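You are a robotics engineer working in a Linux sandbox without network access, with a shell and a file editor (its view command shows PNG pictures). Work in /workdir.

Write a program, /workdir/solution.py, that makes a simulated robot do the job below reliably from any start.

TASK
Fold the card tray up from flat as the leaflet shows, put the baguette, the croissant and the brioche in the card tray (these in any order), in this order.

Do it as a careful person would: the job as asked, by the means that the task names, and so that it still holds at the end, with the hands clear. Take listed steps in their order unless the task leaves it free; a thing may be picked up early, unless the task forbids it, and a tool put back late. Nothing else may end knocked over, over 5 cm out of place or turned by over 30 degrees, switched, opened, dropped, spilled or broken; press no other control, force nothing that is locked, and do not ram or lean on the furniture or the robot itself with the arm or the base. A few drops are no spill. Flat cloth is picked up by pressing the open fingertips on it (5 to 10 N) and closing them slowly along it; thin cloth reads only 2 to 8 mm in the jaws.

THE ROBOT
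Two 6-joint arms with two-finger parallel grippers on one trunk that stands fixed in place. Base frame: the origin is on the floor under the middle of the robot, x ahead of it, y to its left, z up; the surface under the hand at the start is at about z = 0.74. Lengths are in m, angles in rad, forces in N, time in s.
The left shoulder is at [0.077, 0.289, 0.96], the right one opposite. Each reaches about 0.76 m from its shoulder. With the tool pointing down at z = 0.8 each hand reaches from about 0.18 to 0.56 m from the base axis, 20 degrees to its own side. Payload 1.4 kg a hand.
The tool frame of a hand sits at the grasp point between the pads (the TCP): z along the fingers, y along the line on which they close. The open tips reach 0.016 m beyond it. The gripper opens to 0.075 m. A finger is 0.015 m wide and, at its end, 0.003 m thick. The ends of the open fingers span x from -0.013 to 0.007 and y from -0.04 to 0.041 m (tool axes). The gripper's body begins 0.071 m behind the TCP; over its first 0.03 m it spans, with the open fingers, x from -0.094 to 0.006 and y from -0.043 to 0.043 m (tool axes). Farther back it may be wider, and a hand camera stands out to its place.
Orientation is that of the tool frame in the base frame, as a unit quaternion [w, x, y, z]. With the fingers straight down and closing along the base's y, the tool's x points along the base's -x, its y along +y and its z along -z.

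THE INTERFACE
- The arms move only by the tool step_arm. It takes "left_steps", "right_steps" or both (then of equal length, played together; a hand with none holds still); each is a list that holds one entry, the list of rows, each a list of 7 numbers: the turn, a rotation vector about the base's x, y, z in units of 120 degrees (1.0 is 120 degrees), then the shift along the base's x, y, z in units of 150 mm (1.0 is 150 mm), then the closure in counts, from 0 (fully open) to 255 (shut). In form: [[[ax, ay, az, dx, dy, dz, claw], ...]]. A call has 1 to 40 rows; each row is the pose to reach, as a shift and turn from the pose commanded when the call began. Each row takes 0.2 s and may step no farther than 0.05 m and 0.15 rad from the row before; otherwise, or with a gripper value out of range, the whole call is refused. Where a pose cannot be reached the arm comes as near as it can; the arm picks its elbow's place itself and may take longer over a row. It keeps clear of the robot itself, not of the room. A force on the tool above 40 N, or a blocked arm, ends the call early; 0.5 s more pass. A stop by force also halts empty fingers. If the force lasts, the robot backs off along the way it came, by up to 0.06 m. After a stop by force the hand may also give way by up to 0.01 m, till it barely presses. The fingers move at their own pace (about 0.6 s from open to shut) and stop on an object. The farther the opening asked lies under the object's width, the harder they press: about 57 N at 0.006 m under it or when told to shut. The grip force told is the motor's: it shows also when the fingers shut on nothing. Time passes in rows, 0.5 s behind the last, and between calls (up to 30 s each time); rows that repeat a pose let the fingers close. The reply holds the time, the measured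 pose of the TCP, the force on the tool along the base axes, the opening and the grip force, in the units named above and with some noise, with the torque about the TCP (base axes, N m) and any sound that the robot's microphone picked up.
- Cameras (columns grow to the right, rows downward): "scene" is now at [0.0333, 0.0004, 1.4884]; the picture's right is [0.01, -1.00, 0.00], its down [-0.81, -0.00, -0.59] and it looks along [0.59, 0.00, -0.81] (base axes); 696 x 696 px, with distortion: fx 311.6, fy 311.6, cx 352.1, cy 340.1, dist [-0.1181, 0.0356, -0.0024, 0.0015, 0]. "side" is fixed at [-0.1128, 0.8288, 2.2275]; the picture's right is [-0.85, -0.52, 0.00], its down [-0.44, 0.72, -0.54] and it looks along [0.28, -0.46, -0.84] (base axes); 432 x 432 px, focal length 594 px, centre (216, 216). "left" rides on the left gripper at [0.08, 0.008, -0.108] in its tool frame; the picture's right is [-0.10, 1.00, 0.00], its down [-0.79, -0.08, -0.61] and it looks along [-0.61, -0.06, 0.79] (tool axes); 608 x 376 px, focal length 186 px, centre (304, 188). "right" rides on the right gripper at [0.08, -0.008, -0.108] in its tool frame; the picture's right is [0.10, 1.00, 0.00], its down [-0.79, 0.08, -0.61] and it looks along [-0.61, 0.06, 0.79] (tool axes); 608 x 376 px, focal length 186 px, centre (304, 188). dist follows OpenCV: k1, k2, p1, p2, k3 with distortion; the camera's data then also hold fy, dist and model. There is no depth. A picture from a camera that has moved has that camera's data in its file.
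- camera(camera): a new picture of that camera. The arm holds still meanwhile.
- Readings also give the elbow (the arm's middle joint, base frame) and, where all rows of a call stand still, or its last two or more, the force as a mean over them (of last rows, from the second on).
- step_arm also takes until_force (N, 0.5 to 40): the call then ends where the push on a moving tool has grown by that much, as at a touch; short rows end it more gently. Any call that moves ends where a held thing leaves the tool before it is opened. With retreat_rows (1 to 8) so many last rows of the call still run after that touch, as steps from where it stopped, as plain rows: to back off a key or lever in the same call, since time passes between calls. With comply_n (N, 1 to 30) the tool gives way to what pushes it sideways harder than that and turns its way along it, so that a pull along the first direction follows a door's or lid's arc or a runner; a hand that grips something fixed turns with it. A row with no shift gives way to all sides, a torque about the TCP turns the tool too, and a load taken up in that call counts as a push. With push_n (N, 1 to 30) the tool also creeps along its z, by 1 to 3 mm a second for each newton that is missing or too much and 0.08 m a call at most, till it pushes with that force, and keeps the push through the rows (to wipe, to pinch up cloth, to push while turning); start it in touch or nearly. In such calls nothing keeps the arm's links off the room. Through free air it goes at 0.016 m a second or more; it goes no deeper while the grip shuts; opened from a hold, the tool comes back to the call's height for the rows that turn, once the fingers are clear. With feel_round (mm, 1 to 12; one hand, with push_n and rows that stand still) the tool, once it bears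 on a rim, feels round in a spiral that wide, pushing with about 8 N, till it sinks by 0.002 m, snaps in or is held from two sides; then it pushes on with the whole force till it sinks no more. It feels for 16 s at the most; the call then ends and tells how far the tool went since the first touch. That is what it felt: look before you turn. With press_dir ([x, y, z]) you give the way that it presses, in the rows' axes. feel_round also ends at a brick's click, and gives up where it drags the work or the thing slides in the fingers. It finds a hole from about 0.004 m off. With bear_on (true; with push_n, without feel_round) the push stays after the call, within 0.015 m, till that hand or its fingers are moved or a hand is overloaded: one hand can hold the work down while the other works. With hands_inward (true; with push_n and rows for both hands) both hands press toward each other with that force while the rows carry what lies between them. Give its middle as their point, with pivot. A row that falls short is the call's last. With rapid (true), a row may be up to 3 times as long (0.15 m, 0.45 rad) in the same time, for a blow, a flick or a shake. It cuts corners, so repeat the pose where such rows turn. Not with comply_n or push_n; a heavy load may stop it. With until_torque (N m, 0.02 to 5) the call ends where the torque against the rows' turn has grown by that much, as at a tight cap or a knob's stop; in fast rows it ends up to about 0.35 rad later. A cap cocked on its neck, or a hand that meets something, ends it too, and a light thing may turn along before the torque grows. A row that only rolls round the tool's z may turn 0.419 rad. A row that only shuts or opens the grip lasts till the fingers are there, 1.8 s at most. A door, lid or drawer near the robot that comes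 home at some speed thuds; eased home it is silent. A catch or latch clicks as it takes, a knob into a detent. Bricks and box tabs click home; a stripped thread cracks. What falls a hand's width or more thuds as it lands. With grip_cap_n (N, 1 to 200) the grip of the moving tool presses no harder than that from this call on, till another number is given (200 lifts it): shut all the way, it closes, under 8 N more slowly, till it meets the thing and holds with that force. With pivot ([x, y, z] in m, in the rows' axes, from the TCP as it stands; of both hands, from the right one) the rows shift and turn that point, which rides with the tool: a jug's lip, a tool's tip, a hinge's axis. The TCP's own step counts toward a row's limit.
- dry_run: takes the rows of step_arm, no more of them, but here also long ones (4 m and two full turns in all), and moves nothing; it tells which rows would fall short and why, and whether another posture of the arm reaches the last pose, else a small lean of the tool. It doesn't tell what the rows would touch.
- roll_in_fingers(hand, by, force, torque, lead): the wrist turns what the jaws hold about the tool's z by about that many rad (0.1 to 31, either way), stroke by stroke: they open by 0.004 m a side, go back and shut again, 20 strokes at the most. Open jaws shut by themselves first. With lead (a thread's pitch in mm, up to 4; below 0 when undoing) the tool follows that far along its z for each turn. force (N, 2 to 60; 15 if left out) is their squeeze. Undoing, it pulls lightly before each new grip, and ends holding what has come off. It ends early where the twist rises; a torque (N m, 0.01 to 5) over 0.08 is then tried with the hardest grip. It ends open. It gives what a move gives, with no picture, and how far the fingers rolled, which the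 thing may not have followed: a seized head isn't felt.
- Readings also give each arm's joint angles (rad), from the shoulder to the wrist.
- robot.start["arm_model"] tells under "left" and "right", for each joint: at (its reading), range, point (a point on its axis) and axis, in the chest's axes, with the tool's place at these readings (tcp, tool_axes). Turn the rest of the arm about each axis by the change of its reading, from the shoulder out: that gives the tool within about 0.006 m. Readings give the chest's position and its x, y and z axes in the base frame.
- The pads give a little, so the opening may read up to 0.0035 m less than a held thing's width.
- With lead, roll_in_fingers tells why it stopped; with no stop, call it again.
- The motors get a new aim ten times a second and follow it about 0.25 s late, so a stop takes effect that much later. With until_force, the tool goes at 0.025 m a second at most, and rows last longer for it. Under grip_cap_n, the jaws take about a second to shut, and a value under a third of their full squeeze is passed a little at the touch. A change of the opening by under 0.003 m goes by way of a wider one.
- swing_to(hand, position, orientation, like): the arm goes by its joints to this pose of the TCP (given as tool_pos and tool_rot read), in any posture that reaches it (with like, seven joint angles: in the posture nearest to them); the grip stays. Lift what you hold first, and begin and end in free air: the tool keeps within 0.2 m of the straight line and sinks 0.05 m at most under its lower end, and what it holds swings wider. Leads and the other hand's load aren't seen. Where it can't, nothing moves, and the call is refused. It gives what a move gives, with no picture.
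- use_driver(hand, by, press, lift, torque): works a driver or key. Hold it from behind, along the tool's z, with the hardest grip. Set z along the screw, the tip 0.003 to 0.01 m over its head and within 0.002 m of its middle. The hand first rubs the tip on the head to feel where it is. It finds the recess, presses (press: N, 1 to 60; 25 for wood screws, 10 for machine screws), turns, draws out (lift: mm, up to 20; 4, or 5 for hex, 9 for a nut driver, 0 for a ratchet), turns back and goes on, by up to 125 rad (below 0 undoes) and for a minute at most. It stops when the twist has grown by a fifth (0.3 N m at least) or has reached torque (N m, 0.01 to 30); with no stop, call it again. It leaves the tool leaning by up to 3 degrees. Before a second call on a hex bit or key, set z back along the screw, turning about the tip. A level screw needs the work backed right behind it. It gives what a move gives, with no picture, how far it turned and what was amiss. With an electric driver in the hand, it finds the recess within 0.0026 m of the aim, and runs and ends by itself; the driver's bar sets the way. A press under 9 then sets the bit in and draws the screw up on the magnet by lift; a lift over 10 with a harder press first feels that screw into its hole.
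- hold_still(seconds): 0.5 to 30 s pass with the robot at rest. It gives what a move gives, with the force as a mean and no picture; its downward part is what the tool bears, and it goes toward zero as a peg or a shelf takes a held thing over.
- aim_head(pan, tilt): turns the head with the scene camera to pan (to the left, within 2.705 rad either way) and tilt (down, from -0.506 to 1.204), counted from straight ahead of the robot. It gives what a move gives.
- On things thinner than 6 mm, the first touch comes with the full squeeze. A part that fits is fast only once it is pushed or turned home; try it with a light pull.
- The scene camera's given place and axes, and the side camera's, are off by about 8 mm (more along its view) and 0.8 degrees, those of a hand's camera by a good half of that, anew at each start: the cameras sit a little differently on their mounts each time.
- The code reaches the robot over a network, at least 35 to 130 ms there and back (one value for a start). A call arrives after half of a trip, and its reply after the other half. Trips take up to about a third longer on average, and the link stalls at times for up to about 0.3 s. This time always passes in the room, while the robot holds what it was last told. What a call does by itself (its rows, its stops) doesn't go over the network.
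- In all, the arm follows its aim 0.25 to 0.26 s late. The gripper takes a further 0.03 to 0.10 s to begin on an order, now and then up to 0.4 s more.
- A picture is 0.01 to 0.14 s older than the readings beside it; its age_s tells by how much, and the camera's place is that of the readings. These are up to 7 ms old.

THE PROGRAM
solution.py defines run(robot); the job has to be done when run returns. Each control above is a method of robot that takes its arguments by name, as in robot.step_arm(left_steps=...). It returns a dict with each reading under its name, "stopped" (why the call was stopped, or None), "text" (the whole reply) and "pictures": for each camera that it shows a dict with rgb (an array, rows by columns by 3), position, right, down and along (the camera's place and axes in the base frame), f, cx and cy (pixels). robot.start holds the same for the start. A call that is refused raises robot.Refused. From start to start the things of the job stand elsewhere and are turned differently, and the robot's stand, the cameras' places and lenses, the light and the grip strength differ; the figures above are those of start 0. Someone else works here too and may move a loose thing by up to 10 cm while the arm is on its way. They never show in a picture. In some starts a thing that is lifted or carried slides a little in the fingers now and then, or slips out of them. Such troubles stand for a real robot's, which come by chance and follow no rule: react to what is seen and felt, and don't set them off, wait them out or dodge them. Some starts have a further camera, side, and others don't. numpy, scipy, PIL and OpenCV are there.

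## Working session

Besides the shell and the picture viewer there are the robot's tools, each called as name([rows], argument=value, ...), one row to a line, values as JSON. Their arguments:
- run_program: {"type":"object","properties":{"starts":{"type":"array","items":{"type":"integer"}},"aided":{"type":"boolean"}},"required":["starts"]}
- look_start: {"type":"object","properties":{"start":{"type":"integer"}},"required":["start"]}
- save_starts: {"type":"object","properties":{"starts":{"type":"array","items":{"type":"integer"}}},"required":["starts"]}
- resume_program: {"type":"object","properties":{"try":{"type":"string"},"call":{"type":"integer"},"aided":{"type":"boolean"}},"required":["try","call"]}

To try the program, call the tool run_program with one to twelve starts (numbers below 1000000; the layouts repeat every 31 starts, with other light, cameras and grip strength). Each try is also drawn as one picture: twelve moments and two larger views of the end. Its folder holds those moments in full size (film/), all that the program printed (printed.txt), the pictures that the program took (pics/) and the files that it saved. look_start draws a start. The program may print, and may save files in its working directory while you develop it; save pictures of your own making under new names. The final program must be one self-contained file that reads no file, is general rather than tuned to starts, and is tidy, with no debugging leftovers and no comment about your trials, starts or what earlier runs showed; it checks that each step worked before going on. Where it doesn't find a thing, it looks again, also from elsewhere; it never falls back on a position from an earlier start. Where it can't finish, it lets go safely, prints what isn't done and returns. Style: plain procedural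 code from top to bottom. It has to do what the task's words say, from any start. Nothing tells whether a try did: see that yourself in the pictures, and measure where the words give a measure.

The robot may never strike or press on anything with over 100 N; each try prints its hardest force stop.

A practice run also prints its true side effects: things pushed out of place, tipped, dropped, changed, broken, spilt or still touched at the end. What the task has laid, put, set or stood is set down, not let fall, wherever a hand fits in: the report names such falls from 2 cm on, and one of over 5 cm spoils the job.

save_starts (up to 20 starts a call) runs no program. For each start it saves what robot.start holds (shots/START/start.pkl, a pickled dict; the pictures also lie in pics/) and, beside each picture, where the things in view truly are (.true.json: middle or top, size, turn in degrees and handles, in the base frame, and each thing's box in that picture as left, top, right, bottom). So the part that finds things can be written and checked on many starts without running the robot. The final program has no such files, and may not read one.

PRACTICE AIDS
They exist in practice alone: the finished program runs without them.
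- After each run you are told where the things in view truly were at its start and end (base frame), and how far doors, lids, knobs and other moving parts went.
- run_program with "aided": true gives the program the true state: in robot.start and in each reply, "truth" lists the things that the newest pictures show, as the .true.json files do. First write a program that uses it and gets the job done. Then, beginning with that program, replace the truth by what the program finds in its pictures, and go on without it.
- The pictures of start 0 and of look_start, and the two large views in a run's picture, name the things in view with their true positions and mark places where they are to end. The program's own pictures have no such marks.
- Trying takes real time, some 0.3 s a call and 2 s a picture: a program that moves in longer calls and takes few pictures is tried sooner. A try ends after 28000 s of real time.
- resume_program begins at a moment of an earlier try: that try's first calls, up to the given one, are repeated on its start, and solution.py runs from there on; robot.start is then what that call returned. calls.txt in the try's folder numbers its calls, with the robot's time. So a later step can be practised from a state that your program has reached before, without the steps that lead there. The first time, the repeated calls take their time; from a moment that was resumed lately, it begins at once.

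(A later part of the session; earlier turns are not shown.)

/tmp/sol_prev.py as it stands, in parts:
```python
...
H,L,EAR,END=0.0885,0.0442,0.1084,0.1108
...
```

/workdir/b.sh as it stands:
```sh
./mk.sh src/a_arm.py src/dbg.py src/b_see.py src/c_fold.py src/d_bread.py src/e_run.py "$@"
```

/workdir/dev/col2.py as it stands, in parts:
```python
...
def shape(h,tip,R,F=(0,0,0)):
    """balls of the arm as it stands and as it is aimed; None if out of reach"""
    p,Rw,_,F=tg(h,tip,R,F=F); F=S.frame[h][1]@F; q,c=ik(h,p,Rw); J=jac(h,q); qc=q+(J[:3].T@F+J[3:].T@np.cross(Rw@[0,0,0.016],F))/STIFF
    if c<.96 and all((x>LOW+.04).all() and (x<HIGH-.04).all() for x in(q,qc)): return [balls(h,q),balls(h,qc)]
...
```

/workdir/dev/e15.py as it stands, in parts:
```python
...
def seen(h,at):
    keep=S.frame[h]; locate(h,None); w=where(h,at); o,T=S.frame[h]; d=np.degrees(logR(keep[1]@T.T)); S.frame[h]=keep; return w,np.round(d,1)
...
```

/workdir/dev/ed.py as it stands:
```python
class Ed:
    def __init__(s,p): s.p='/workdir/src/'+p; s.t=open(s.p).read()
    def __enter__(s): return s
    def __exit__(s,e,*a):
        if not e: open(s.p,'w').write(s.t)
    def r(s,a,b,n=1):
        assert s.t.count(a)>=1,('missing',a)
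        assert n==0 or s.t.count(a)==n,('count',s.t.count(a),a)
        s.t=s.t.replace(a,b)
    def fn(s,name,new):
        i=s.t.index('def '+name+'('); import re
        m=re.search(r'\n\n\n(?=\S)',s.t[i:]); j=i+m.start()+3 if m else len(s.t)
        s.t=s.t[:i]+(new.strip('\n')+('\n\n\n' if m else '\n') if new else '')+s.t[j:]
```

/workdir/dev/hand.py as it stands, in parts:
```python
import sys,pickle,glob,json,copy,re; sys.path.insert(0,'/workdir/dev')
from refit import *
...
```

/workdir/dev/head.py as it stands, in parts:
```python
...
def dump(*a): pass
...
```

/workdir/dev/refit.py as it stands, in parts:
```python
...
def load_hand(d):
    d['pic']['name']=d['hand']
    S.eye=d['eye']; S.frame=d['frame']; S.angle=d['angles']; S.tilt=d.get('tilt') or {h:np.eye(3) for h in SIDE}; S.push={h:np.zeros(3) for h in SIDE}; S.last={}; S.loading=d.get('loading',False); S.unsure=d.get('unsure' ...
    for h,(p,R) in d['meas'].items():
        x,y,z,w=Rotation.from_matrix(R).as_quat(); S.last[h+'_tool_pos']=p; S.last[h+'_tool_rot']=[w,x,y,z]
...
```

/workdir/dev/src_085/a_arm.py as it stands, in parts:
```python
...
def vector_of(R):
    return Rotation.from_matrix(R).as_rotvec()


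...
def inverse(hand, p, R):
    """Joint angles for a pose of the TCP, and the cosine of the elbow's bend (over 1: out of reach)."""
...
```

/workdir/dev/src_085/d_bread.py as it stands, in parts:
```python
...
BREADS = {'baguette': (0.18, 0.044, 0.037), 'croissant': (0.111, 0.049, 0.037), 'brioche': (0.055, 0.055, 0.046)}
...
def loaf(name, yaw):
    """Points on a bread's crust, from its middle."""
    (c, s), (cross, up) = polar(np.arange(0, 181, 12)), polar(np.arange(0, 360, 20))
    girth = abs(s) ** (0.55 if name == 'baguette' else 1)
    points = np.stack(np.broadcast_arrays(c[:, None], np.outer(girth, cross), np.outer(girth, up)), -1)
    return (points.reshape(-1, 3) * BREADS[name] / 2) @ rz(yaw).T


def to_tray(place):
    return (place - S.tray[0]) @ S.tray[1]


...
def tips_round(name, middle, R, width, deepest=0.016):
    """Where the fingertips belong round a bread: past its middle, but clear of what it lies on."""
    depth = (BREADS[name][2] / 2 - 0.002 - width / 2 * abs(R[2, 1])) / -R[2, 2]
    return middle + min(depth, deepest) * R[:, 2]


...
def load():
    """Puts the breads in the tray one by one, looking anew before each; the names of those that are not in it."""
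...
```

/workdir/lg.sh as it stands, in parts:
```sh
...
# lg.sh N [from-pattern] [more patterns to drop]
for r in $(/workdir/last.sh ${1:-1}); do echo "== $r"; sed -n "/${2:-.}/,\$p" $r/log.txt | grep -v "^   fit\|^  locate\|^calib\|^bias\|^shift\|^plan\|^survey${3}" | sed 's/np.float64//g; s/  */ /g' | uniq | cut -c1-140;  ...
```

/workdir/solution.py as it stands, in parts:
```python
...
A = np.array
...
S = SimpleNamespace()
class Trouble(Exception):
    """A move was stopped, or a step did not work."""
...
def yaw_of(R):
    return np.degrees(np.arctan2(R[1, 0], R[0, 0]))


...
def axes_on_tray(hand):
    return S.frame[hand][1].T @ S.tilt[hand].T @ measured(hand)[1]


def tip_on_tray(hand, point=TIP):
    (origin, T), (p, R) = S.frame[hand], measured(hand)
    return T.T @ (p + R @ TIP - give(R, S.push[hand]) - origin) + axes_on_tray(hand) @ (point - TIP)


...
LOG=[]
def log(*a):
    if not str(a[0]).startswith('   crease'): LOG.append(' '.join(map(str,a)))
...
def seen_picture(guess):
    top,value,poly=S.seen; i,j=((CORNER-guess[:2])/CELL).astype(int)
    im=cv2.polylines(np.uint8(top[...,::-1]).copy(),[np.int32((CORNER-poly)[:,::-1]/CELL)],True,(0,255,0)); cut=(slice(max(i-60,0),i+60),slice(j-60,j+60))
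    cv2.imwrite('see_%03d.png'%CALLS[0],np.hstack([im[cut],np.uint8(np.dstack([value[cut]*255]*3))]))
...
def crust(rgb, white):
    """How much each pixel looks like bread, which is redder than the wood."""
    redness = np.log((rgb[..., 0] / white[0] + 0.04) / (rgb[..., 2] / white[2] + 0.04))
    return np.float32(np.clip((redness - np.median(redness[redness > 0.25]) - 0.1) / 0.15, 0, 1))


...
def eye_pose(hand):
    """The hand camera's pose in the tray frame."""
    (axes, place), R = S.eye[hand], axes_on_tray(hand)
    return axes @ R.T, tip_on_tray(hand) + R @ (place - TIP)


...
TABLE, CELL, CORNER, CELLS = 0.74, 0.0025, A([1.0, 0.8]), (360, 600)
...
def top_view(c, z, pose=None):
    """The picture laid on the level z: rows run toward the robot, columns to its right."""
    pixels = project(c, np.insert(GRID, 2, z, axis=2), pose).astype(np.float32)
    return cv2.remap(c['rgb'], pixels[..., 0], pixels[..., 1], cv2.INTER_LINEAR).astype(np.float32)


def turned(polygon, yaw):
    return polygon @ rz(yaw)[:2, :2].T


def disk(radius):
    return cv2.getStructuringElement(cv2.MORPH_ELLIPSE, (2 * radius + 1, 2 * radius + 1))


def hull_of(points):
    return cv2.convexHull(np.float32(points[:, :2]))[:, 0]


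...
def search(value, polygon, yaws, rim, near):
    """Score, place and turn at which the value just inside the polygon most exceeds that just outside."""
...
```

```bash
cd /workdir && for s in 7 4 1; do echo == $s; sed -n '/STEP clear_up/,$p' runs/085_start$s/log.txt | grep -v '^   fit\|^plan\|option\|locate\|^shift\|gripped\|^survey\|^    #' | sed 's/  */ /g; s/np.float64//g' | cut -c1-150 | head -48; done
```

```text
== 7
STEP clear_up ()
 bread baguette 0.53 [ 0.5325 -0.235 ] 74 [0.555, -0.245, 0.77] 167.0
 bread croissant 0.54 [ 0.375 -0.195] 74 [0.384, -0.204, 0.771] 167.0
 bread brioche 0.66 [ 0.4675 -0.19 ] -73 [0.478, -0.196, 0.78] 167.0
 see baguette 0.74 [30.3703 -5.1705] 0 [ 0.5625 -0.24 ] [0.555, -0.245, 0.77] 167.0
 see baguette 0.52 [20. 15.] -2 [ 0.5825 -0.225 ] [0.555, -0.245, 0.77] 167.0
 see baguette 0.46 [12.5 37.5] 0 [ 0.595 -0.1875] [0.555, -0.245, 0.77] 167.0
 NOTE stopped in row 2 (right hand): the force on the tool passed its limit at 40 N (the readings are from after the stop); the commanded pose is now 
TROUBLE stopped in row 2 (right hand): the force on the tool passed its limit at 40 N (the readings are from after the stop); the commanded pose is no
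 bread baguette 0.55 [ 0.5325 -0.2325] 74 [0.554, -0.245, 0.77] 167.0
 bread croissant 0.55 [ 0.375 -0.1975] 77 [0.384, -0.204, 0.771] 167.0
 bread brioche 0.65 [ 0.465 -0.19 ] -77 [0.478, -0.196, 0.78] 167.0
 see baguette 0.73 [ 27.8704 -12.6688] 2 [ 0.56 -0.245] [0.554, -0.245, 0.77] 167.0
 see baguette 0.75 [7.5 2.5] 0 [ 0.5675 -0.2425] [0.554, -0.245, 0.77] 167.0
 touch [ 148.9 -326.3 6.7] [ 159.7921 -328.17 13. ] 0.0748 [7.9, 1.9, 8.0]
 see baguette 0.74 [-7.5 5. ] 0 [ 0.56 -0.2375] [0.554, -0.245, 0.77] 167.0
 see baguette 0.68 [-1.3077 39.0975] 0 [0.435 0.11 ] [0.442, 0.064, 0.839] -179.0
 NOTE stopped in row 2 (right hand): the held thing left the tool; the commanded pose is now the measured one
 touch [ 48.9 -29.6 9.9] [ 44.7912 -36.0895 5.2494] 0.0402 [-6.0, -4.5, 4.8]
 let go 0.0559 0.0
 bread baguette 0.74 [0.44 0.05] -83 [0.442, 0.052, 0.779] -161.0
 bread croissant 0.53 [ 0.375 -0.1975] 77 [0.384, -0.204, 0.771] 167.0
 bread brioche 0.74 [ 0.465 -0.1925] -6 [0.478, -0.196, 0.78] 167.0
 see croissant 0.57 [12.7578 -0.1436] 0 [ 0.3875 -0.1975] [0.384, -0.204, 0.771] 167.0
 see croissant 0.56 [0. 0.] 6 [ 0.3875 -0.1975] [0.384, -0.204, 0.771] 167.0
 touch [ -23.1 -277.3 10.7] [ -18.0031 -276.3418 13. ] 0.0748 [-2.0, -1.6, 7.1]
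 see croissant 0.56 [-2.5 5. ] 0 [ 0.385 -0.1925] [0.384, -0.204, 0.771] 167.0
TROUBLE put the tray is not where it was
 touch [ -25.1 -273.3 11.8] [ -20.3802 -271.2822 13.1746] 0.0432 [-0.5, 0.6, 7.1]
 let go 0.0591 0.1
 bread baguette 0.75 [0.44 0.05] -83 [0.442, 0.052, 0.779] -161.0
 bread croissant 0.61 [ 0.3725 -0.1975] 74 [0.38, -0.205, 0.771] 168.0
 bread brioche 0.72 [ 0.465 -0.1925] -78 [0.478, -0.196, 0.78] 167.0
 see croissant 0.46 [ 30.256 -32.6436] 2 [ 0.4025 -0.23 ] [0.398, -0.247, 0.771] 167.0
 see croissant 0.53 [ 0. -17.5] -2 [ 0.4025 -0.2475] [0.398, -0.247, 0.771] 167.0
 see croissant 0.57 [2.5 0. ] 0 [ 0.405 -0.2475] [0.398, -0.247, 0.771] 167.0
 touch [ -5. -329.3 11.2] [ -1.8814 -326.802 13. ] 0.0748 [-1.9, 0.7, 8.1]
 see croissant 0.55 [-2.5 5. ] 8 [ 0.4025 -0.2425] [0.398, -0.247, 0.771] 167.0
TROUBLE put the tray is not where it was
 touch [ -7.4 -322.3 11.4] [ -4.2552 -321.7409 13.6747] 0.0435 [0.0, -0.2, 6.4]
 let go 0.0591 0.0
 bread baguette 0.76 [0.44 0.05] -83 [0.442, 0.052, 0.779] -161.0
 bread croissant 0.58 [ 0.3875 -0.2425] 77 [0.399, -0.251, 0.771] 168.0
 bread brioche 0.75 [ 0.465 -0.1925] -6 [0.478, -0.196, 0.78] 167.0
 see croissant 0.53 [17.7667 -5.1756] -2 [ 0.405 -0.2475] [0.399, -0.251, 0.771] 168.0
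 see croissant 0.52 [2.5 2.5] 2 [ 0.4075 -0.245 ] [0.399, -0.251, 0.771] 168.0
 touch [ -2.4 -324.9 11. ] [ 0.8497 -324.3365 13. ] 0.0748 [-0.5, 1.5, 8.5]
 see croissant 0.57 [-5. 2.5] 6 [ 0.4025 -0.2425] [0.399, -0.251, 0.771] 168.0
== 4
STEP clear_up ()
push right 17 [-0.0075 0.055 ] [array([ 0.1306, -0.5112, -0.001 ]), array([ 0.1076, -0.4296, -0.001 ])]
 touch [ 128. -510.6 -0.9] [ 130.5624 -511.2421 -1. ] 0.0747 [-9.2, 1.2, 5.7]
 pushed [ 108.6 -427.4 0.3] [-0.0465 2.4797 -0.2968]
push right 5 [ 0.0175 -0.02 ] [array([-0.0316, -0.1697, -0.001 ]), array([ 0.0047, -0.2131, -0.001 ])]
 touch [ -32.2 -171.9 -0. ] [ -31.617 -169.6937 -1. ] 0.0744 [-0.6, -1.7, 8.2]
 pushed [ 7.7 -221.9 2.4] [ 1.4661 -1.6463 0.1077]
 bread baguette 0.74 [ 0.445 -0.095] 34 [0.457, -0.1, 0.77] -55.0
 bread croissant 0.47 [ 0.535 -0.2375] 15 [0.557, -0.244, 0.771] -55.0
 bread brioche 0.74 [ 0.47 -0.1825] -90 [0.481, -0.188, 0.78] -55.0
 see baguette 0.85 [ 5.3127 -10.0678] 0 [ 0.45 -0.105] [0.457, -0.1, 0.77] -55.0
 touch [ 40.9 -239.6 8.6] [ 45.4715 -245.8944 16.9198] 0.075 [-5.1, 4.7, 5.6]
 see baguette 0.67 [ 2.5 -0. ] 0 [ 0.4525 -0.105 ] [0.457, -0.1, 0.77] -55.0
 see baguette 0.71 [ 1.106 -1.2664] 2 [0.44 0.14] [0.445, 0.147, 0.844] 2.0
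 touch [33.4 7.2 -4.8] [43.4555 1.2721 5.2996] 0.0429 [-0.5, -0.3, 5.4]
 let go 0.0588 0.0
 bread baguette 0.67 [0.4175 0.1525] -91 [0.438, 0.151, 0.76] -1.0
 bread croissant 0.47 [ 0.5375 -0.24 ] 15 [0.558, -0.247, 0.771] -56.0
 bread brioche 0.75 [ 0.4725 -0.185 ] -84 [0.484, -0.191, 0.78] -56.0
 see brioche 0.65 [13.3262 -8.8304] 0 [ 0.4825 -0.1925] [0.484, -0.191, 0.78] -56.0
 see brioche 0.67 [ 0. -0.] 0 [ 0.4825 -0.1925] [0.484, -0.191, 0.78] -56.0
 touch [ 75.8 -334.2 10.5] [ 77.1695 -332.947 13. ] 0.0747 [2.0, 1.3, 7.5]
 see brioche 0.6 [-2.5 2.5] 0 [ 0.48 -0.19] [0.484, -0.191, 0.78] -56.0
 see brioche 0.7 [-2.1894 12.9688] 0 [0.365 0.105] [0.366, 0.082, 0.858] 34.0
 touch [-41.8 -76.4 -5.1] [-34.0437 -74.3336 8.0876] 0.0534 [-1.3, -0.7, 1.6]
 let go 0.0693 0.1
 bread baguette 0.74 [0.405 0.1375] -86 [0.42, 0.134, 0.76] 3.0
 bread croissant 0.48 [ 0.5425 -0.2425] 15 [0.558, -0.247, 0.771] -56.0
 bread brioche 0.56 [0.345 0.045] -72 [0.35, 0.045, 0.77] 33.0
 see croissant 0.43 [12.8786 -7.6725] 4 [ 0.555 -0.25 ] [0.558, -0.247, 0.771] -56.0
 see croissant 0.43 [0. 0.] 0 [ 0.555 -0.25 ] [0.558, -0.247, 0.771] -56.0
 touch [ 144.8 -382.2 10.5] [ 148.262 -382.8899 13. ] 0.075 [-10.2, -1.7, 4.4]
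 see croissant 0.4 [2.5 5. ] 2 [ 0.5575 -0.245 ] [0.558, -0.247, 0.771] -56.0
 see croissant 0.46 [ 19.5335 -38.9013] 18 [0.37 0.1175] [0.347, 0.157, 0.839] 15.0
 touch [-39.1 82.8 -1.4] [-37.7019 84.5608 4.8833] 0.0354 [0.5, -0.2, 3.0]
 let go 0.0513 0.2
 bread baguette 0.74 [0.3975 0.13 ] -86 [0.412, 0.139, 0.76] 4.0
 bread croissant 0.39 [0.3175 0.185 ] 58 [0.334, 0.181, 0.767] 68.0
 bread brioche 0.54 [0.3375 0.0475] -72 [0.343, 0.048, 0.77] 34.0
== 1
STEP clear_up ()
 nudge right 0.089
 nudge right 0.089
 nudge right 0.09
 nudge right 0.09
 bread baguette 0.62 [ 0.4825 -0.2675] 28 [0.496, -0.276, 0.77] -59.0
 bread croissant 0.45 [ 0.56 -0.4175] 7 [0.587, -0.426, 0.771] -59.0
 bread brioche 0.63 [ 0.5 -0.3625] -6 [0.515, -0.365, 0.78] -59.0
 see baguette 0.62 [ 10.3166 -10.1857] 4 [ 0.4925 -0.2775] [0.496, -0.276, 0.77] -59.0
 see baguette 0.6 [-2.5 0. ] 0 [ 0.49 -0.2775] [0.496, -0.276, 0.77] -59.0
 touch [ 98.6 -311.4 11.5] [ 101.5762 -311.4903 13. ] 0.075 [1.3, 2.2, 6.9]
 see baguette 0.53 [7.5 0. ] -2 [ 0.4975 -0.2775] [0.496, -0.276, 0.77] -59.0
 see baguette 0.79 [ 0.2366 -0.6567] -2 [0.4125 0.025 ] [0.414, 0.035, 0.842] 1.0
 touch [42.1 -3. 2.9] [44.2601 0.7107 5.2996] 0.0433 [1.1, 3.2, 7.2]
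 let go 0.0592 0.0
 bread baguette 0.77 [0.405 0.045] -86 [0.419, 0.039, 0.76] 5.0
 bread croissant 0.45 [ 0.5625 -0.4125] 35 [0.587, -0.426, 0.771] -59.0
 bread brioche 0.64 [ 0.5025 -0.36 ] -6 [0.515, -0.365, 0.78] -59.0
 see croissant 0.34 [ 20.3742 -10.2901] -14 [ 0.5825 -0.4225] [0.587, -0.426, 0.771] -59.0
TROUBLE the croissant is not where it was
 bread baguette 0.76 [0.405 0.045] -86 [0.419, 0.039, 0.76] 5.0
 bread croissant 0.47 [ 0.565 -0.41 ] 36 [0.587, -0.426, 0.771] -59.0
 bread brioche 0.65 [ 0.5 -0.36] -84 [0.515, -0.365, 0.78] -59.0
 see croissant 0.35 [ 12.876 -15.2882] -20 [ 0.5775 -0.425 ] [0.587, -0.426, 0.771] -59.0
 see croissant 0.33 [-5. 7.5] 2 [ 0.5725 -0.4175] [0.587, -0.426, 0.771] -59.0
TROUBLE the croissant is not where it was
 bread baguette 0.76 [0.405 0.045] -86 [0.419, 0.039, 0.76] 5.0
 bread croissant 0.47 [ 0.56 -0.4175] 7 [0.587, -0.426, 0.771] -59.0
 bread brioche 0.66 [ 0.5 -0.36] -6 [0.515, -0.365, 0.78] -59.0
 see croissant 0.32 [10.3723 2.2064] 16 [ 0.57 -0.415] [0.587, -0.426, 0.771] -59.0
TROUBLE the croissant is not where it was
 bread baguette 0.76 [0.405 0.045] -86 [0.419, 0.039, 0.76] 5.0
 bread croissant 0.46 [ 0.565 -0.41 ] 40 [0.587, -0.426, 0.771] -59.0
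 bread brioche 0.64 [ 0.5 -0.36] -6 [0.515, -0.365, 0.78] -59.0
 see croissant 0.36 [ 15.376 -15.2883] -18 [ 0.58 -0.425] [0.587, -0.426, 0.771] -59.0
 see croissant 0.37 [-2.5 0. ] -6 [ 0.5775 -0.425 ] [0.587, -0.426, 0.771] -59.0
 touch [ 188.2 -461.4 14.6] [ 190.3687 -463.37 16.8342] 0.075 [-11.4, 1.5, 5.0]
 see croissant 0.33 [7.5 5. ] 4 [ 0.585 -0.42 ] [0.587, -0.426, 0.771] -59.0
TROUBLE the croissant is not where it was
 bread baguette 0.75 [0.405 0.045] -86 [0.419, 0.039, 0.76] 5.0
 bread croissant 0.47 [ 0.5625 -0.4125] 36 [0.587, -0.426, 0.771] -59.0
 bread brioche 0.62 [ 0.5 -0.3625] -6 [0.515, -0.365, 0.78] -59.0
 see croissant 0.34 [ 20.3742 -10.2901] -14 [ 0.5825 -0.4225] [0.587, -0.426, 0.771] -59.0
TROUBLE the croissant is not where it was
 bread baguette 0.76 [0.405 0.045] -86 [0.419, 0.039, 0.76] 5.0
 bread croissant 0.48 [ 0.56 -0.4175] 7 [0.587, -0.426, 0.771] -59.0
 bread brioche 0.63 [ 0.5 -0.3625] -6 [0.515, -0.365, 0.78] -59.0
 see croissant 0.33 [10.3724 -0.2937] 12 [ 0.57 -0.4175] [0.587, -0.426, 0.771] -59.0
```

```bash
cd /workdir && ls runs/085_start7/see_* | head -12; ls runs/085_start4/see_*; ls runs/085_start1/see_* | head -12; cat dev/bv4.py | head -40
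```

```text
runs/085_start7/see_332.png
runs/085_start7/see_334.png
runs/085_start7/see_336.png
runs/085_start7/see_345.png
runs/085_start7/see_347.png
runs/085_start7/see_351.png
runs/085_start7/see_357.png
runs/085_start7/see_368.png
runs/085_start7/see_370.png
runs/085_start7/see_374.png
runs/085_start7/see_393.png
runs/085_start7/see_395.png
runs/085_start4/see_410.png
runs/085_start4/see_414.png
runs/085_start4/see_420.png
runs/085_start4/see_431.png
runs/085_start4/see_433.png
runs/085_start4/see_437.png
runs/085_start4/see_443.png
runs/085_start4/see_454.png
runs/085_start4/see_456.png
runs/085_start4/see_460.png
runs/085_start4/see_467.png
runs/085_start1/see_309.png
runs/085_start1/see_311.png
runs/085_start1/see_315.png
runs/085_start1/see_322.png
runs/085_start1/see_333.png
runs/085_start1/see_341.png
runs/085_start1/see_343.png
runs/085_start1/see_351.png
runs/085_start1/see_359.png
runs/085_start1/see_361.png
runs/085_start1/see_365.png
runs/085_start1/see_373.png
import sys,pickle,json,time,numpy as np,cv2
sys.path.insert(0,'/workdir')
import solution
from solution import *
L=pickle.load(open('dev/layouts.pkl','rb'))
EDGE={**{k:0.2 for k in (11,20,22,25)},**{k:0.3 for k in (4,7,8,15,16,19,28)},**{k:0.36 for k in (5,24,27,29)},23:0.34}
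for s,T in L.items():
    S.edge=EDGE.get(s,0.25); S.loading=True; S.tilt={h:np.eye(3) for h in SIDE}
    S.board=(A(T['baguette']['centre'][:2])+T['croissant']['centre'][:2])/2,T['baguette']['yaw']
    x=max(0.37,S.edge+0.1); board=np.float32(S.board[0]+turned(BOARD,S.board[1]))
    for y in np.arange(0.02,0.5,0.005):
        tr=np.float32(A(oblong(-.09,.09,-.112,.112))+[x,y])
        if min(-cv2.pointPolygonTest(one,c.tolist(),True) for one,o in((board,tr),(tr,board)) for c in o)>0.04: break
    S.tray=A([x,y,0.741]),np.eye(3); S.frame={h:S.tray for h in SIDE}; LOG.clear()
    B={n:(to_tray(A([*T[n]['centre'][:2],0.752+BREADS[n][2]/2])),T[n]['yaw']+90) for n in BREADS}
    out=[]
    for n in B:
        LOG.clear(); g=choose_grip(B,[n]); out.append(' '.join(LOG[0].split()[2:9]) if g else 'NONE')
    print(s,round(x,2),round(y,2),' | '.join(out))
```

```bash
cd /workdir && python3 - <<'E'
import pickle,cv2,numpy as np
def raws(run,idx):
    D=[d for d in pickle.load(open('runs/085_start%d/dump.pkl'%run,'rb')) if d['tag']=='bread']
    return [D[i]['pic']['rgb'][...,::-1] for i in idx]
a=raws(7,[0,2,6]); b=raws(4,[6,10])+raws(1,[3])
f=lambda r,n:cv2.resize(cv2.imread('runs/085_start%d/see_%d.png'%(r,n)),(608,304))
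im=np.vstack([np.hstack(a),np.hstack([f(7,332),f(7,336),f(7,357)]),np.hstack(b),np.hstack([f(4,443),f(4,467),f(1,333)])])
cv2.imwrite('v/a.png',cv2.resize(im,None,fx=0.85,fy=0.85))
E
```

```text
(no output)
```

View /workdir/v/a.png

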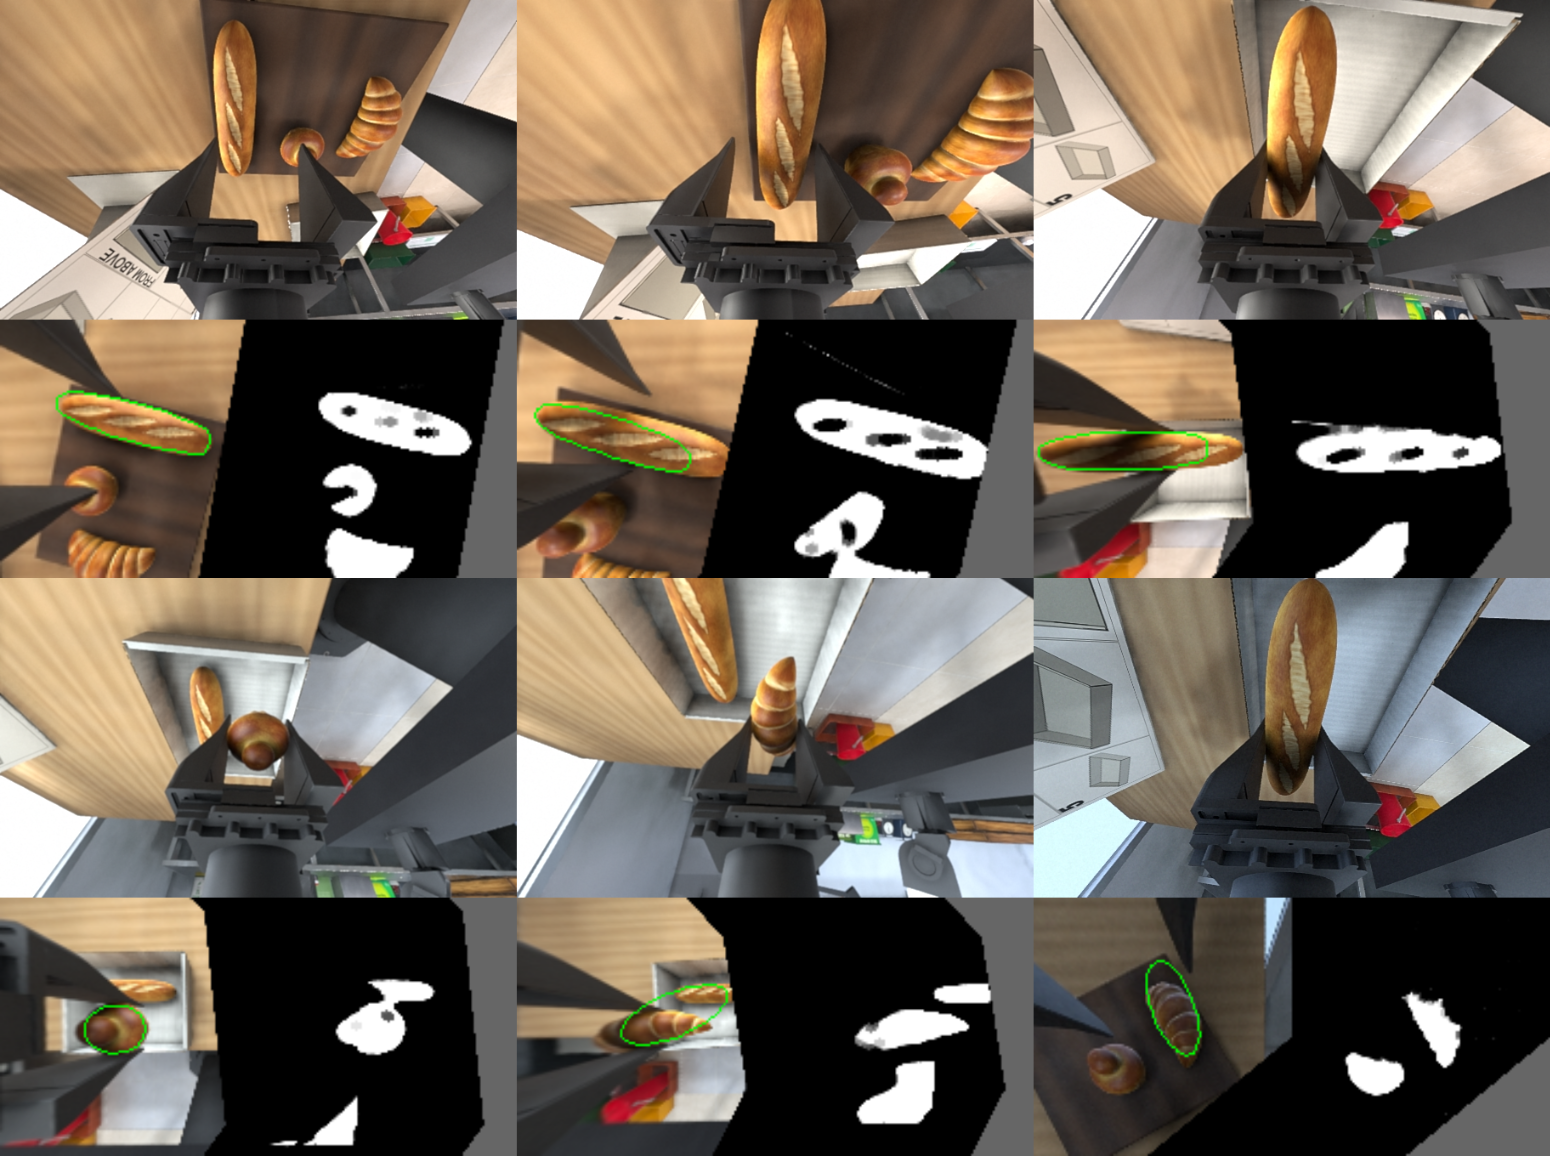

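```bash
cd /workdir && cat dev/head.py; (python3 dev/head.py 1 7 23 2 > /tmp/f1.txt 2>&1 & python3 dev/head.py 4 0 11 10 13 > /tmp/f2.txt 2>&1; wait); cat /tmp/f1.txt /tmp/f2.txt | sed 's/, /,/g' | awk '/^[0-9]/{n=0} {n++; if(n<5)print}' | cut -c1-170
```

```text
import sys,pickle,glob,json,copy; exec(open('/workdir/solution.py').read())
import re
def park(h): pass
def dump(*a): pass
def ang(*a): pass
class R:
    def camera(s,camera): return dict(pictures={'scene':dict(s.c)})
    def aim_head(s,**k): raise Trouble('no fit')
def note(r): pass
def one(run,every=1):
    D=pickle.load(open(run+'/dump.pkl','rb')); js=json.load(open(sorted(glob.glob(run+'/pics/*scene.json'))[0]))
    bias=A([float(v) for v in re.search(r'bias \[(.*?)\]',open(run+'/log.txt').read()).group(1).split()])
    S.__dict__.clear(); S.robot=R(); S.clicks=0; S.head_turned=False; S.bias=bias; S.tray=None; S.height={h:0 for h in SIDE}; out=[]; last=None
    for i,d in enumerate(d for d in D if d['tag']=='scene'):
        T=d['truth']; t=T['card tray']; key=(tuple(t['centre']),tuple(d['angles'].values()),tuple(T['baguette']['centre']),tuple(T['croissant']['centre']),tuple(T['brioche']['centre']))
        if key==last or abs(d['pic']['along'][1]-js['along'][1])>0.02: continue
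        last=key; S.angle=dict(d['angles']); S.loading=d['loading']; S.unsure=d['unsure']; S.robot.c={**d['pic'],'position':js['position']}
        if S.tray: S.tray=A(t['centre'])+[0.03,0.03,0],S.tray[1]
        LOG.clear()
        try: c=survey()
        except Trouble: out.append(('FAIL',i)); continue
        stage=sum(v>0 for v in S.angle.values()); e=(S.tray[0]-t['centre'])[:2]*1000; ey=(yaw_of(S.tray[1])-t['yaw']+180)%180-90
        z=re.findall(r'\[(.*?)\]',[l for l in LOG if 'fit' in l][-1])[1].split()[2]
        b=[]
        if S.loading or not out:
            for n,(m,y) in find_breads(c).items(): b.append(((S.tray[0]+S.tray[1]@m-T[n]['centre'])[:2]*1000).round().astype(int).tolist())
        out.append((stage,e.round().astype(int).tolist(),round(float(ey),1),z,b))
    return out
if __name__=='__main__':
  for k in sys.argv[1:]:
    o=one('/workdir/runs/'+(k if '_' in k else '085_start'+k)); print(k); seen=set()
    for r in o:
        if r[0]==12 or r[0] not in seen or r[0]=='FAIL' or max(map(abs,r[1]))>15: print('  ',*r)
        seen.add(r[0])
1
   0 [1,0] -0.8 -10. [[-6,6],[-20,1],[-11,0]]
   1 [1,1] -0.5 -0.1 []
   2 [0,2] -0.6 -0. []
7
   0 [1,1] -0.8 0.5 [[-15,8],[-4,4],[-9,2]]
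   1 [-1,2] -0.5 -0. []
   2 [0,2] -0.3 -0.1 []
23
   0 [3,3] -0.6 28.9 [[-9,5],[-10,-1],[-5,1]]
   1 [1,4] -1.0 -0.1 []
   2 [0,5] -0.4 -0.2 []
2
   0 [0,2] 0.5 7.4 [[3,6],[-1,8],[3,0]]
   1 [0,0] 0.5 0.1 []
   2 [1,1] 0.5 -0. []
4
   0 [0,1] -0.2 2.7 [[-2,3],[7,12],[-1,1]]
   1 [1,1] 0.3 0.1 []
   2 [-1,1] -0.2 0.1 []
0
   0 [1,1] -0.0 -8.3 [[-8,6],[-19,10],[-8,6]]
   1 [-1,1] 0.5 -0.1 []
   2 [0,1] -0.3 -0.2 []
11
   0 [1,-1] -0.1 -0. [[1,-1],[-7,1],[1,-2]]
   1 [2,-1] -0.1 -0.2 []
   2 [1,0] 0.4 -0.2 []
10
   0 [0,0] 0.3 4.6 [[-2,6],[-9,8],[1,2]]
   1 [0,0] -0.0 -0.2 []
   2 [0,0] 1.0 -0.1 []
13
   0 [1,0] 1.5 -9.7 [[5,-3],[-2,7],[7,0]]
   1 [1,-1] 0.9 -0.2 []
   2 [1,-1] 1.2 -0.2 []
```

```bash
cd /workdir && cat > /tmp/e1.py <<'E'
import sys; sys.path.insert(0,'dev')
from ed import Ed
with Ed('d_bread.py') as e:
    e.fn('see_bread','''
def see_bread(hand, c, middle, shape, reach, twist):
    """Middle and turn of the bread of this shape that the hand's camera should show within reach of here.

    The nearer it is to the camera, the larger it looks, so several sizes are tried.
    """
    (origin, T), (axes, eye) = S.tray, eye_pose(hand)
    points, guess = middle + shape, origin + T @ middle
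    shadow = eye + (points - eye) * ((eye[2] - middle[2]) / (eye[2] - points[:, 2]))[:, None]
    top = top_view(c, guess[2], (axes @ T.T, origin + T @ eye))
    dump('bread', hand, c)  #D
    value = cv2.morphologyEx(crust(top, S.white[hand]), cv2.MORPH_CLOSE, disk(2))
    value[~top.any(2)] = 0.4
    polygon, turns = hull_of((shadow - middle) @ T.T), range(-twist, twist + 1, 3)
    score, place, turn, size = max((search(value, size * polygon, turns, 3, (guess[:2], reach)) + (size,)
                                    for size in (0.94, 1, 1.06, 1.12, 1.2)), key=lambda found: found[0])
    S.seen = top, value, turned(size * polygon, turn) + place  #D
    seen_picture(guess)  #D
    log('  see', round(score, 2), size, (place - guess[:2]) * 1000, turn, place)  #D
    if score < 0.22:
        raise Trouble('a bread is not where it was')
    place = to_tray(np.r_[place, guess[2]])
    return np.r_[(eye + (place - eye) / np.sqrt(size))[:2], middle[2]], turn
''')
E
python3 /tmp/e1.py && ./b.sh && cat > dev/sb.py <<'E'
import sys,pickle,re; sys.path.insert(0,'/workdir/dev')
from refit import *
import solution
solution.dump=lambda *a:0
IM=[]
def sp(guess):
    top,value,poly=S.seen; i,j=((CORNER-guess[:2])/CELL).astype(int)
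    im=cv2.polylines(np.uint8(top[...,::-1]).copy(),[np.int32((CORNER-poly)[:,::-1]/CELL)],True,(0,255,0)); cut=(slice(i-52,i+52),slice(j-52,j+52))
    IM.append(np.hstack([im[cut],np.uint8(np.dstack([value[cut]*255]*3))]))
solution.seen_picture=sp
for k in sys.argv[2:]:
    run='/workdir/runs/085_start'+k
    DD=pickle.load(open(run+'/dump.pkl','rb')); L=[l for l in open(run+'/log.txt') if l.startswith('  see')]; white={}; seen=set(); out=[]
    for d in DD:
        if d['tag']=='locate' and 'white' in d['pic']: white[d['hand']]=d['pic']['white']
        if d['tag']=='scene': tray=d['frame']; continue
        if d['tag']!='bread': continue
        l=L.pop(0); name=l.split()[1]; load_hand(d); h=d['hand']; S.white=white
        t=d['truth']['card tray']; T=d['frame'][h][1]; S.tray=np.r_[d['frame'][h][0][:2],0.741],T
        num=[A([float(v) for v in m.split()]) for m in re.findall(r'\[([-\d. e]*?)\]',l)]; guess=num[1]-num[0]/1000
        tip,R=tip_on_tray(h),axes_on_tray(h); tr=d['truth'][name]; held=tr['centre'][2]>0.81
        kind='held' if held else 'round' if tip[2]<0.025 else 'above'
        if held:
            m=tip+R@off; shape=sh@R.T; reach,tw=0.018,6
        else:
            m=to_tray(np.r_[guess,0.741+0.011+BREADS[name][2]/2]); shape=loaf(name,yaw_of(R)); reach,tw=(0.045,24) if kind=='above' else (0.02,12)
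            if kind=='round': m[2]+=tip[2]-0.011
        if kind!='round' and (name,kind) in seen and not (k=='7' and len(out)<3): continue
        try: mm,turn=see_bread(h,d['pic'],m,shape,reach,0 if name=='brioche' else tw)
        except Trouble: mm,turn=m*np.nan,0
        if kind=='round': off=R.T@(mm-tips_round(name,mm,R,BREADS[name][1])); sh=shape@R
        if (name,kind) in seen and kind=='round': IM.pop(); continue
        seen.add((name,kind))
        out.append('%s %s %s %s t%d'%(name[:3],kind[0],' '.join(LOG[-1].split()[1:3]),((S.tray[0]+T@mm-tr['centre'])[:2]*1000).round().tolist(),turn))
    print(k,' | '.join(out).replace('.0,',',').replace('.0]',']').replace(', ',','))
IM+=[IM[0]*0]*(-len(IM)%7)
cv2.imwrite(sys.argv[1],np.vstack([np.hstack(IM[i:i+7]) for i in range(0,len(IM),7)]))
E
(python3 dev/sb.py v/a.png 7 4 1 2 > /tmp/f1.txt 2>&1 & python3 dev/sb.py v/b.png 0 11 10 13 > /tmp/f2.txt 2>&1; wait); cat /tmp/f1.txt /tmp/f2.txt
```

```text
7 bag a 0.74 1 [7,5] t0 | bag a 0.73 1.12 [26,6] t0 | bag a 0.69 1.2 [40,27] t3 | bag r 0.74 1 [6,8] t0 | bag h 0.72 0.94 [-2,19] t0 | cro a 0.59 0.94 [4,9] t-3 | cro r 0.58 0.94 [-1,1] t-6 | cro h 0.49 0.94 [-0,16] t0 | bri a 0.7 0.94 [5,1] t0 | bri r 0.76 0.94 [2,9] t0 | bri h 0.63 1.06 [-6,21] t0
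4 bag a 0.83 1 [-7,-5] t0 | bag r 0.68 1 [-7,-5] t0 | bag h 0.71 0.94 [-5,-2] t0 | bri a 0.73 0.94 [2,-2] t0 | bri r 0.72 0.94 [1,1] t0 | bri h 0.74 1 [-4,8] t0 | cro a 0.49 0.94 [1,-2] t12 | cro r 0.45 0.94 [3,3] t6 | cro h 0.31 0.94 [0,7] t-3
1 bag a 0.75 0.94 [-6,-3] t3 | bag r 0.61 0.94 [-7,-3] t0 | bag h 0.77 0.94 [4,-5] t0 | cro a 0.36 0.94 [-6,2] t-15 | cro r 0.35 0.94 [-1,4] t3
2 bag a 0.74 1 [1,-2] t-3 | bag r 0.52 1 [1,-2] t0 | bag h 0.75 0.94 [0,-5] t0 | cro a 0.56 0.94 [-6,7] t-6 | cro r 0.59 0.94 [-6,5] t-12 | cro h 0.43 0.94 [4,-21] t3 | bri a 0.68 0.94 [1,-1] t0 | bri r 0.78 0.94 [1,-1] t0 | bri h 0.68 1 [-1,-1] t0
0 bag a 0.79 1 [-1,-4] t0 | bag r 0.82 0.94 [0,1] t0 | bag h 0.74 1 [3,5] t0 | cro a 0.51 0.94 [-10,-4] t-3 | cro r 0.55 0.94 [-6,-5] t-6 | cro h 0.4 0.94 [-0,8] t-6 | bri a 0.72 0.94 [-0,-3] t0 | bri r 0.63 0.94 [2,2] t0 | bri h 0.62 1 [1,7] t0
11 bag a 0.71 1 [6,-3] t0 | bag r 0.66 0.94 [5,-5] t0 | bag h 0.72 0.94 [-7,16] t0 | cro a 0.51 1 [6,-6] t9 | cro r 0.55 0.94 [-0,2] t0 | cro h 0.51 0.94 [-5,10] t0 | bri a 0.68 0.94 [4,-1] t0 | bri r 0.77 0.94 [1,2] t0 | bri h 0.74 1 [-10,13] t0
10 bag a 0.73 1 [0,-2] t0 | bag r 0.75 0.94 [-1,-2] t0 | bag h 0.71 0.94 [-2,-3] t0 | cro a 0.5 0.94 [-5,-6] t-18 | cro r 0.57 0.94 [-5,-3] t0 | cro h 0.41 0.94 [-2,-3] t-6 | bri a 0.64 0.94 [1,1] t0 | bri r 0.69 0.94 [1,1] t0 | bri h 0.76 0.94 [-2,2] t0
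13 bag a 0.8 1 [-2,-0] t0 | bag r 0.78 0.94 [-1,2] t0 | bag h 0.77 0.94 [2,1] t0 | cro a 0.6 0.94 [-4,9] t9 | cro r 0.62 0.94 [-4,9] t0 | cro h 0.43 0.94 [8,-7] t3 | bri a 0.69 0.94 [-0,-2] t0 | bri r 0.72 0.94 [3,1] t0 | bri h 0.74 0.94 [3,1] t0
```

View /workdir/v/a.png

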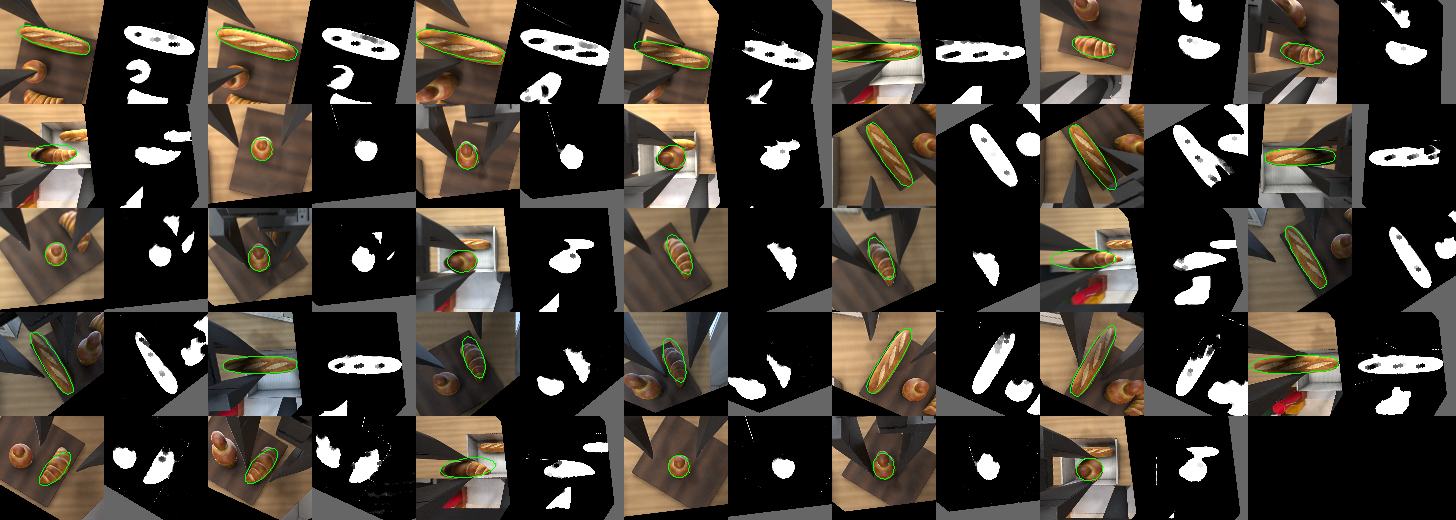

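```bash
cd /workdir && grep -n "option\|  see\|locate" runs/085_start7/log.txt | sed -n '/option/,$p' | head -24 | cut -c1-150; python3 - <<'E'
import sys; sys.path.insert(0,'dev')
from refit import *
D=[d for d in pickle.load(open('runs/085_start7/dump.pkl','rb')) if d['tag']=='bread']
for d in D[:7]:
    p,R=d['meas'][d['hand']]; q,st=inverse(d['hand'],p,R); print(p.round(3),R[:,2].round(2),R[:,1].round(2),q.round(2),round(st,2),np.degrees(vector_of(d['tilt'][d['hand']])).round(1), d['truth']['baguette']['tilt'])
E
```

```text
252:  option baguette right 0.0 (0, 0) 0.51
253:  option croissant left 1.6 (-36, 6) 0.36
254:  option croissant right 0.0 (0, 0) 0.4
255:  option brioche left 2.56 (-48, 0) 0.72
256:  option brioche right 0.0 (0, 0) 0.0
257:  see baguette 0.74 [30.3703 -5.1705] 0 [ 0.5625 -0.24  ] [0.555, -0.245, 0.77] 167.0
258:  see baguette 0.52 [20. 15.] -2 [ 0.5825 -0.225 ] [0.555, -0.245, 0.77] 167.0
259:  see baguette 0.46 [12.5 37.5] 0 [ 0.595  -0.1875] [0.555, -0.245, 0.77] 167.0
268:  option baguette right 0.0 (0, 0) 0.51
269:  option croissant left 1.6 (-36, 6) 0.36
270:  option croissant right 0.0 (0, 0) 0.1
271:  option brioche left 2.56 (-48, 0) 0.72
272:  option brioche right 0.0 (0, 0) 0.0
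273:  see baguette 0.73 [ 27.8704 -12.6688] 2 [ 0.56  -0.245] [0.554, -0.245, 0.77] 167.0
274:  see baguette 0.75 [7.5 2.5] 0 [ 0.5675 -0.2425] [0.554, -0.245, 0.77] 167.0
276:  see baguette 0.74 [-7.5  5. ] 0 [ 0.56   -0.2375] [0.554, -0.245, 0.77] 167.0
279:  locate right [0.4026 0.0946 0.7451] [ 4.5 -1.7  3.2]
280:  see baguette 0.68 [-1.3077 39.0975] 0 [0.435 0.11 ] [0.442, 0.064, 0.839] -179.0
290:  option croissant left 1.6 (-36, 6) 0.36
291:  option croissant right 0.0 (0, 0) 0.1
292:  option brioche left 2.56 (-48, 0) 0.72
293:  option brioche right 0.0 (0, 0) 0.0
294:  see croissant 0.57 [12.7578 -0.1436] 0 [ 0.3875 -0.1975] [0.384, -0.204, 0.771] 167.0
295:  see croissant 0.56 [0. 0.] 6 [ 0.3875 -0.1975] [0.384, -0.204, 0.771] 167.0
[ 0.533 -0.235  0.84 ] [ 0.04  0.08 -1.  ] [-0.98  0.21 -0.02] [ 0.2   0.93  1.02  1.14  1.5  -1.17] 0.71 [ 4.4 -1.7  3.8] 0
[ 0.565 -0.238  0.838] [ 0.04  0.08 -1.  ] [-0.98  0.21 -0.02] [ 0.18  1.13  0.64  1.31  1.5  -1.18] 0.92 [ 4.4 -1.7  3.8] 0
[ 0.597 -0.223  0.805] [ 0.12  0.09 -0.99] [-0.96  0.25 -0.1 ] [ 0.2   1.31  0.43  1.27  1.5  -1.13] 0.98 [ 4.4 -1.7  3.8] 0
[ 0.532 -0.234  0.835] [ 0.03  0.07 -1.  ] [-0.98  0.21 -0.01] [ 0.2   0.94  1.02  1.14  1.51 -1.16] 0.71 [ 4.4 -1.7  3.8] 0
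[ 0.561 -0.242  0.836] [ 0.03  0.08 -1.  ] [-0.98  0.18 -0.02] [ 0.17  1.09  0.72  1.28  1.49 -1.22] 0.89 [ 4.4 -1.7  3.8] 0
[ 0.557 -0.241  0.763] [-0.01  0.07 -1.  ] [-0.98  0.17  0.03] [ 0.18  1.21  0.78  1.15  1.5  -1.22] 0.86 [ 4.4 -1.7  3.8] 0
[0.44  0.084 0.845] [ 0.11  0.29 -0.95] [-0.99 -0.06 -0.14] [ 0.81  1.02  0.84  0.99  1.45 -0.82] 0.83 [ 4.5 -1.7  3.2] 13
```

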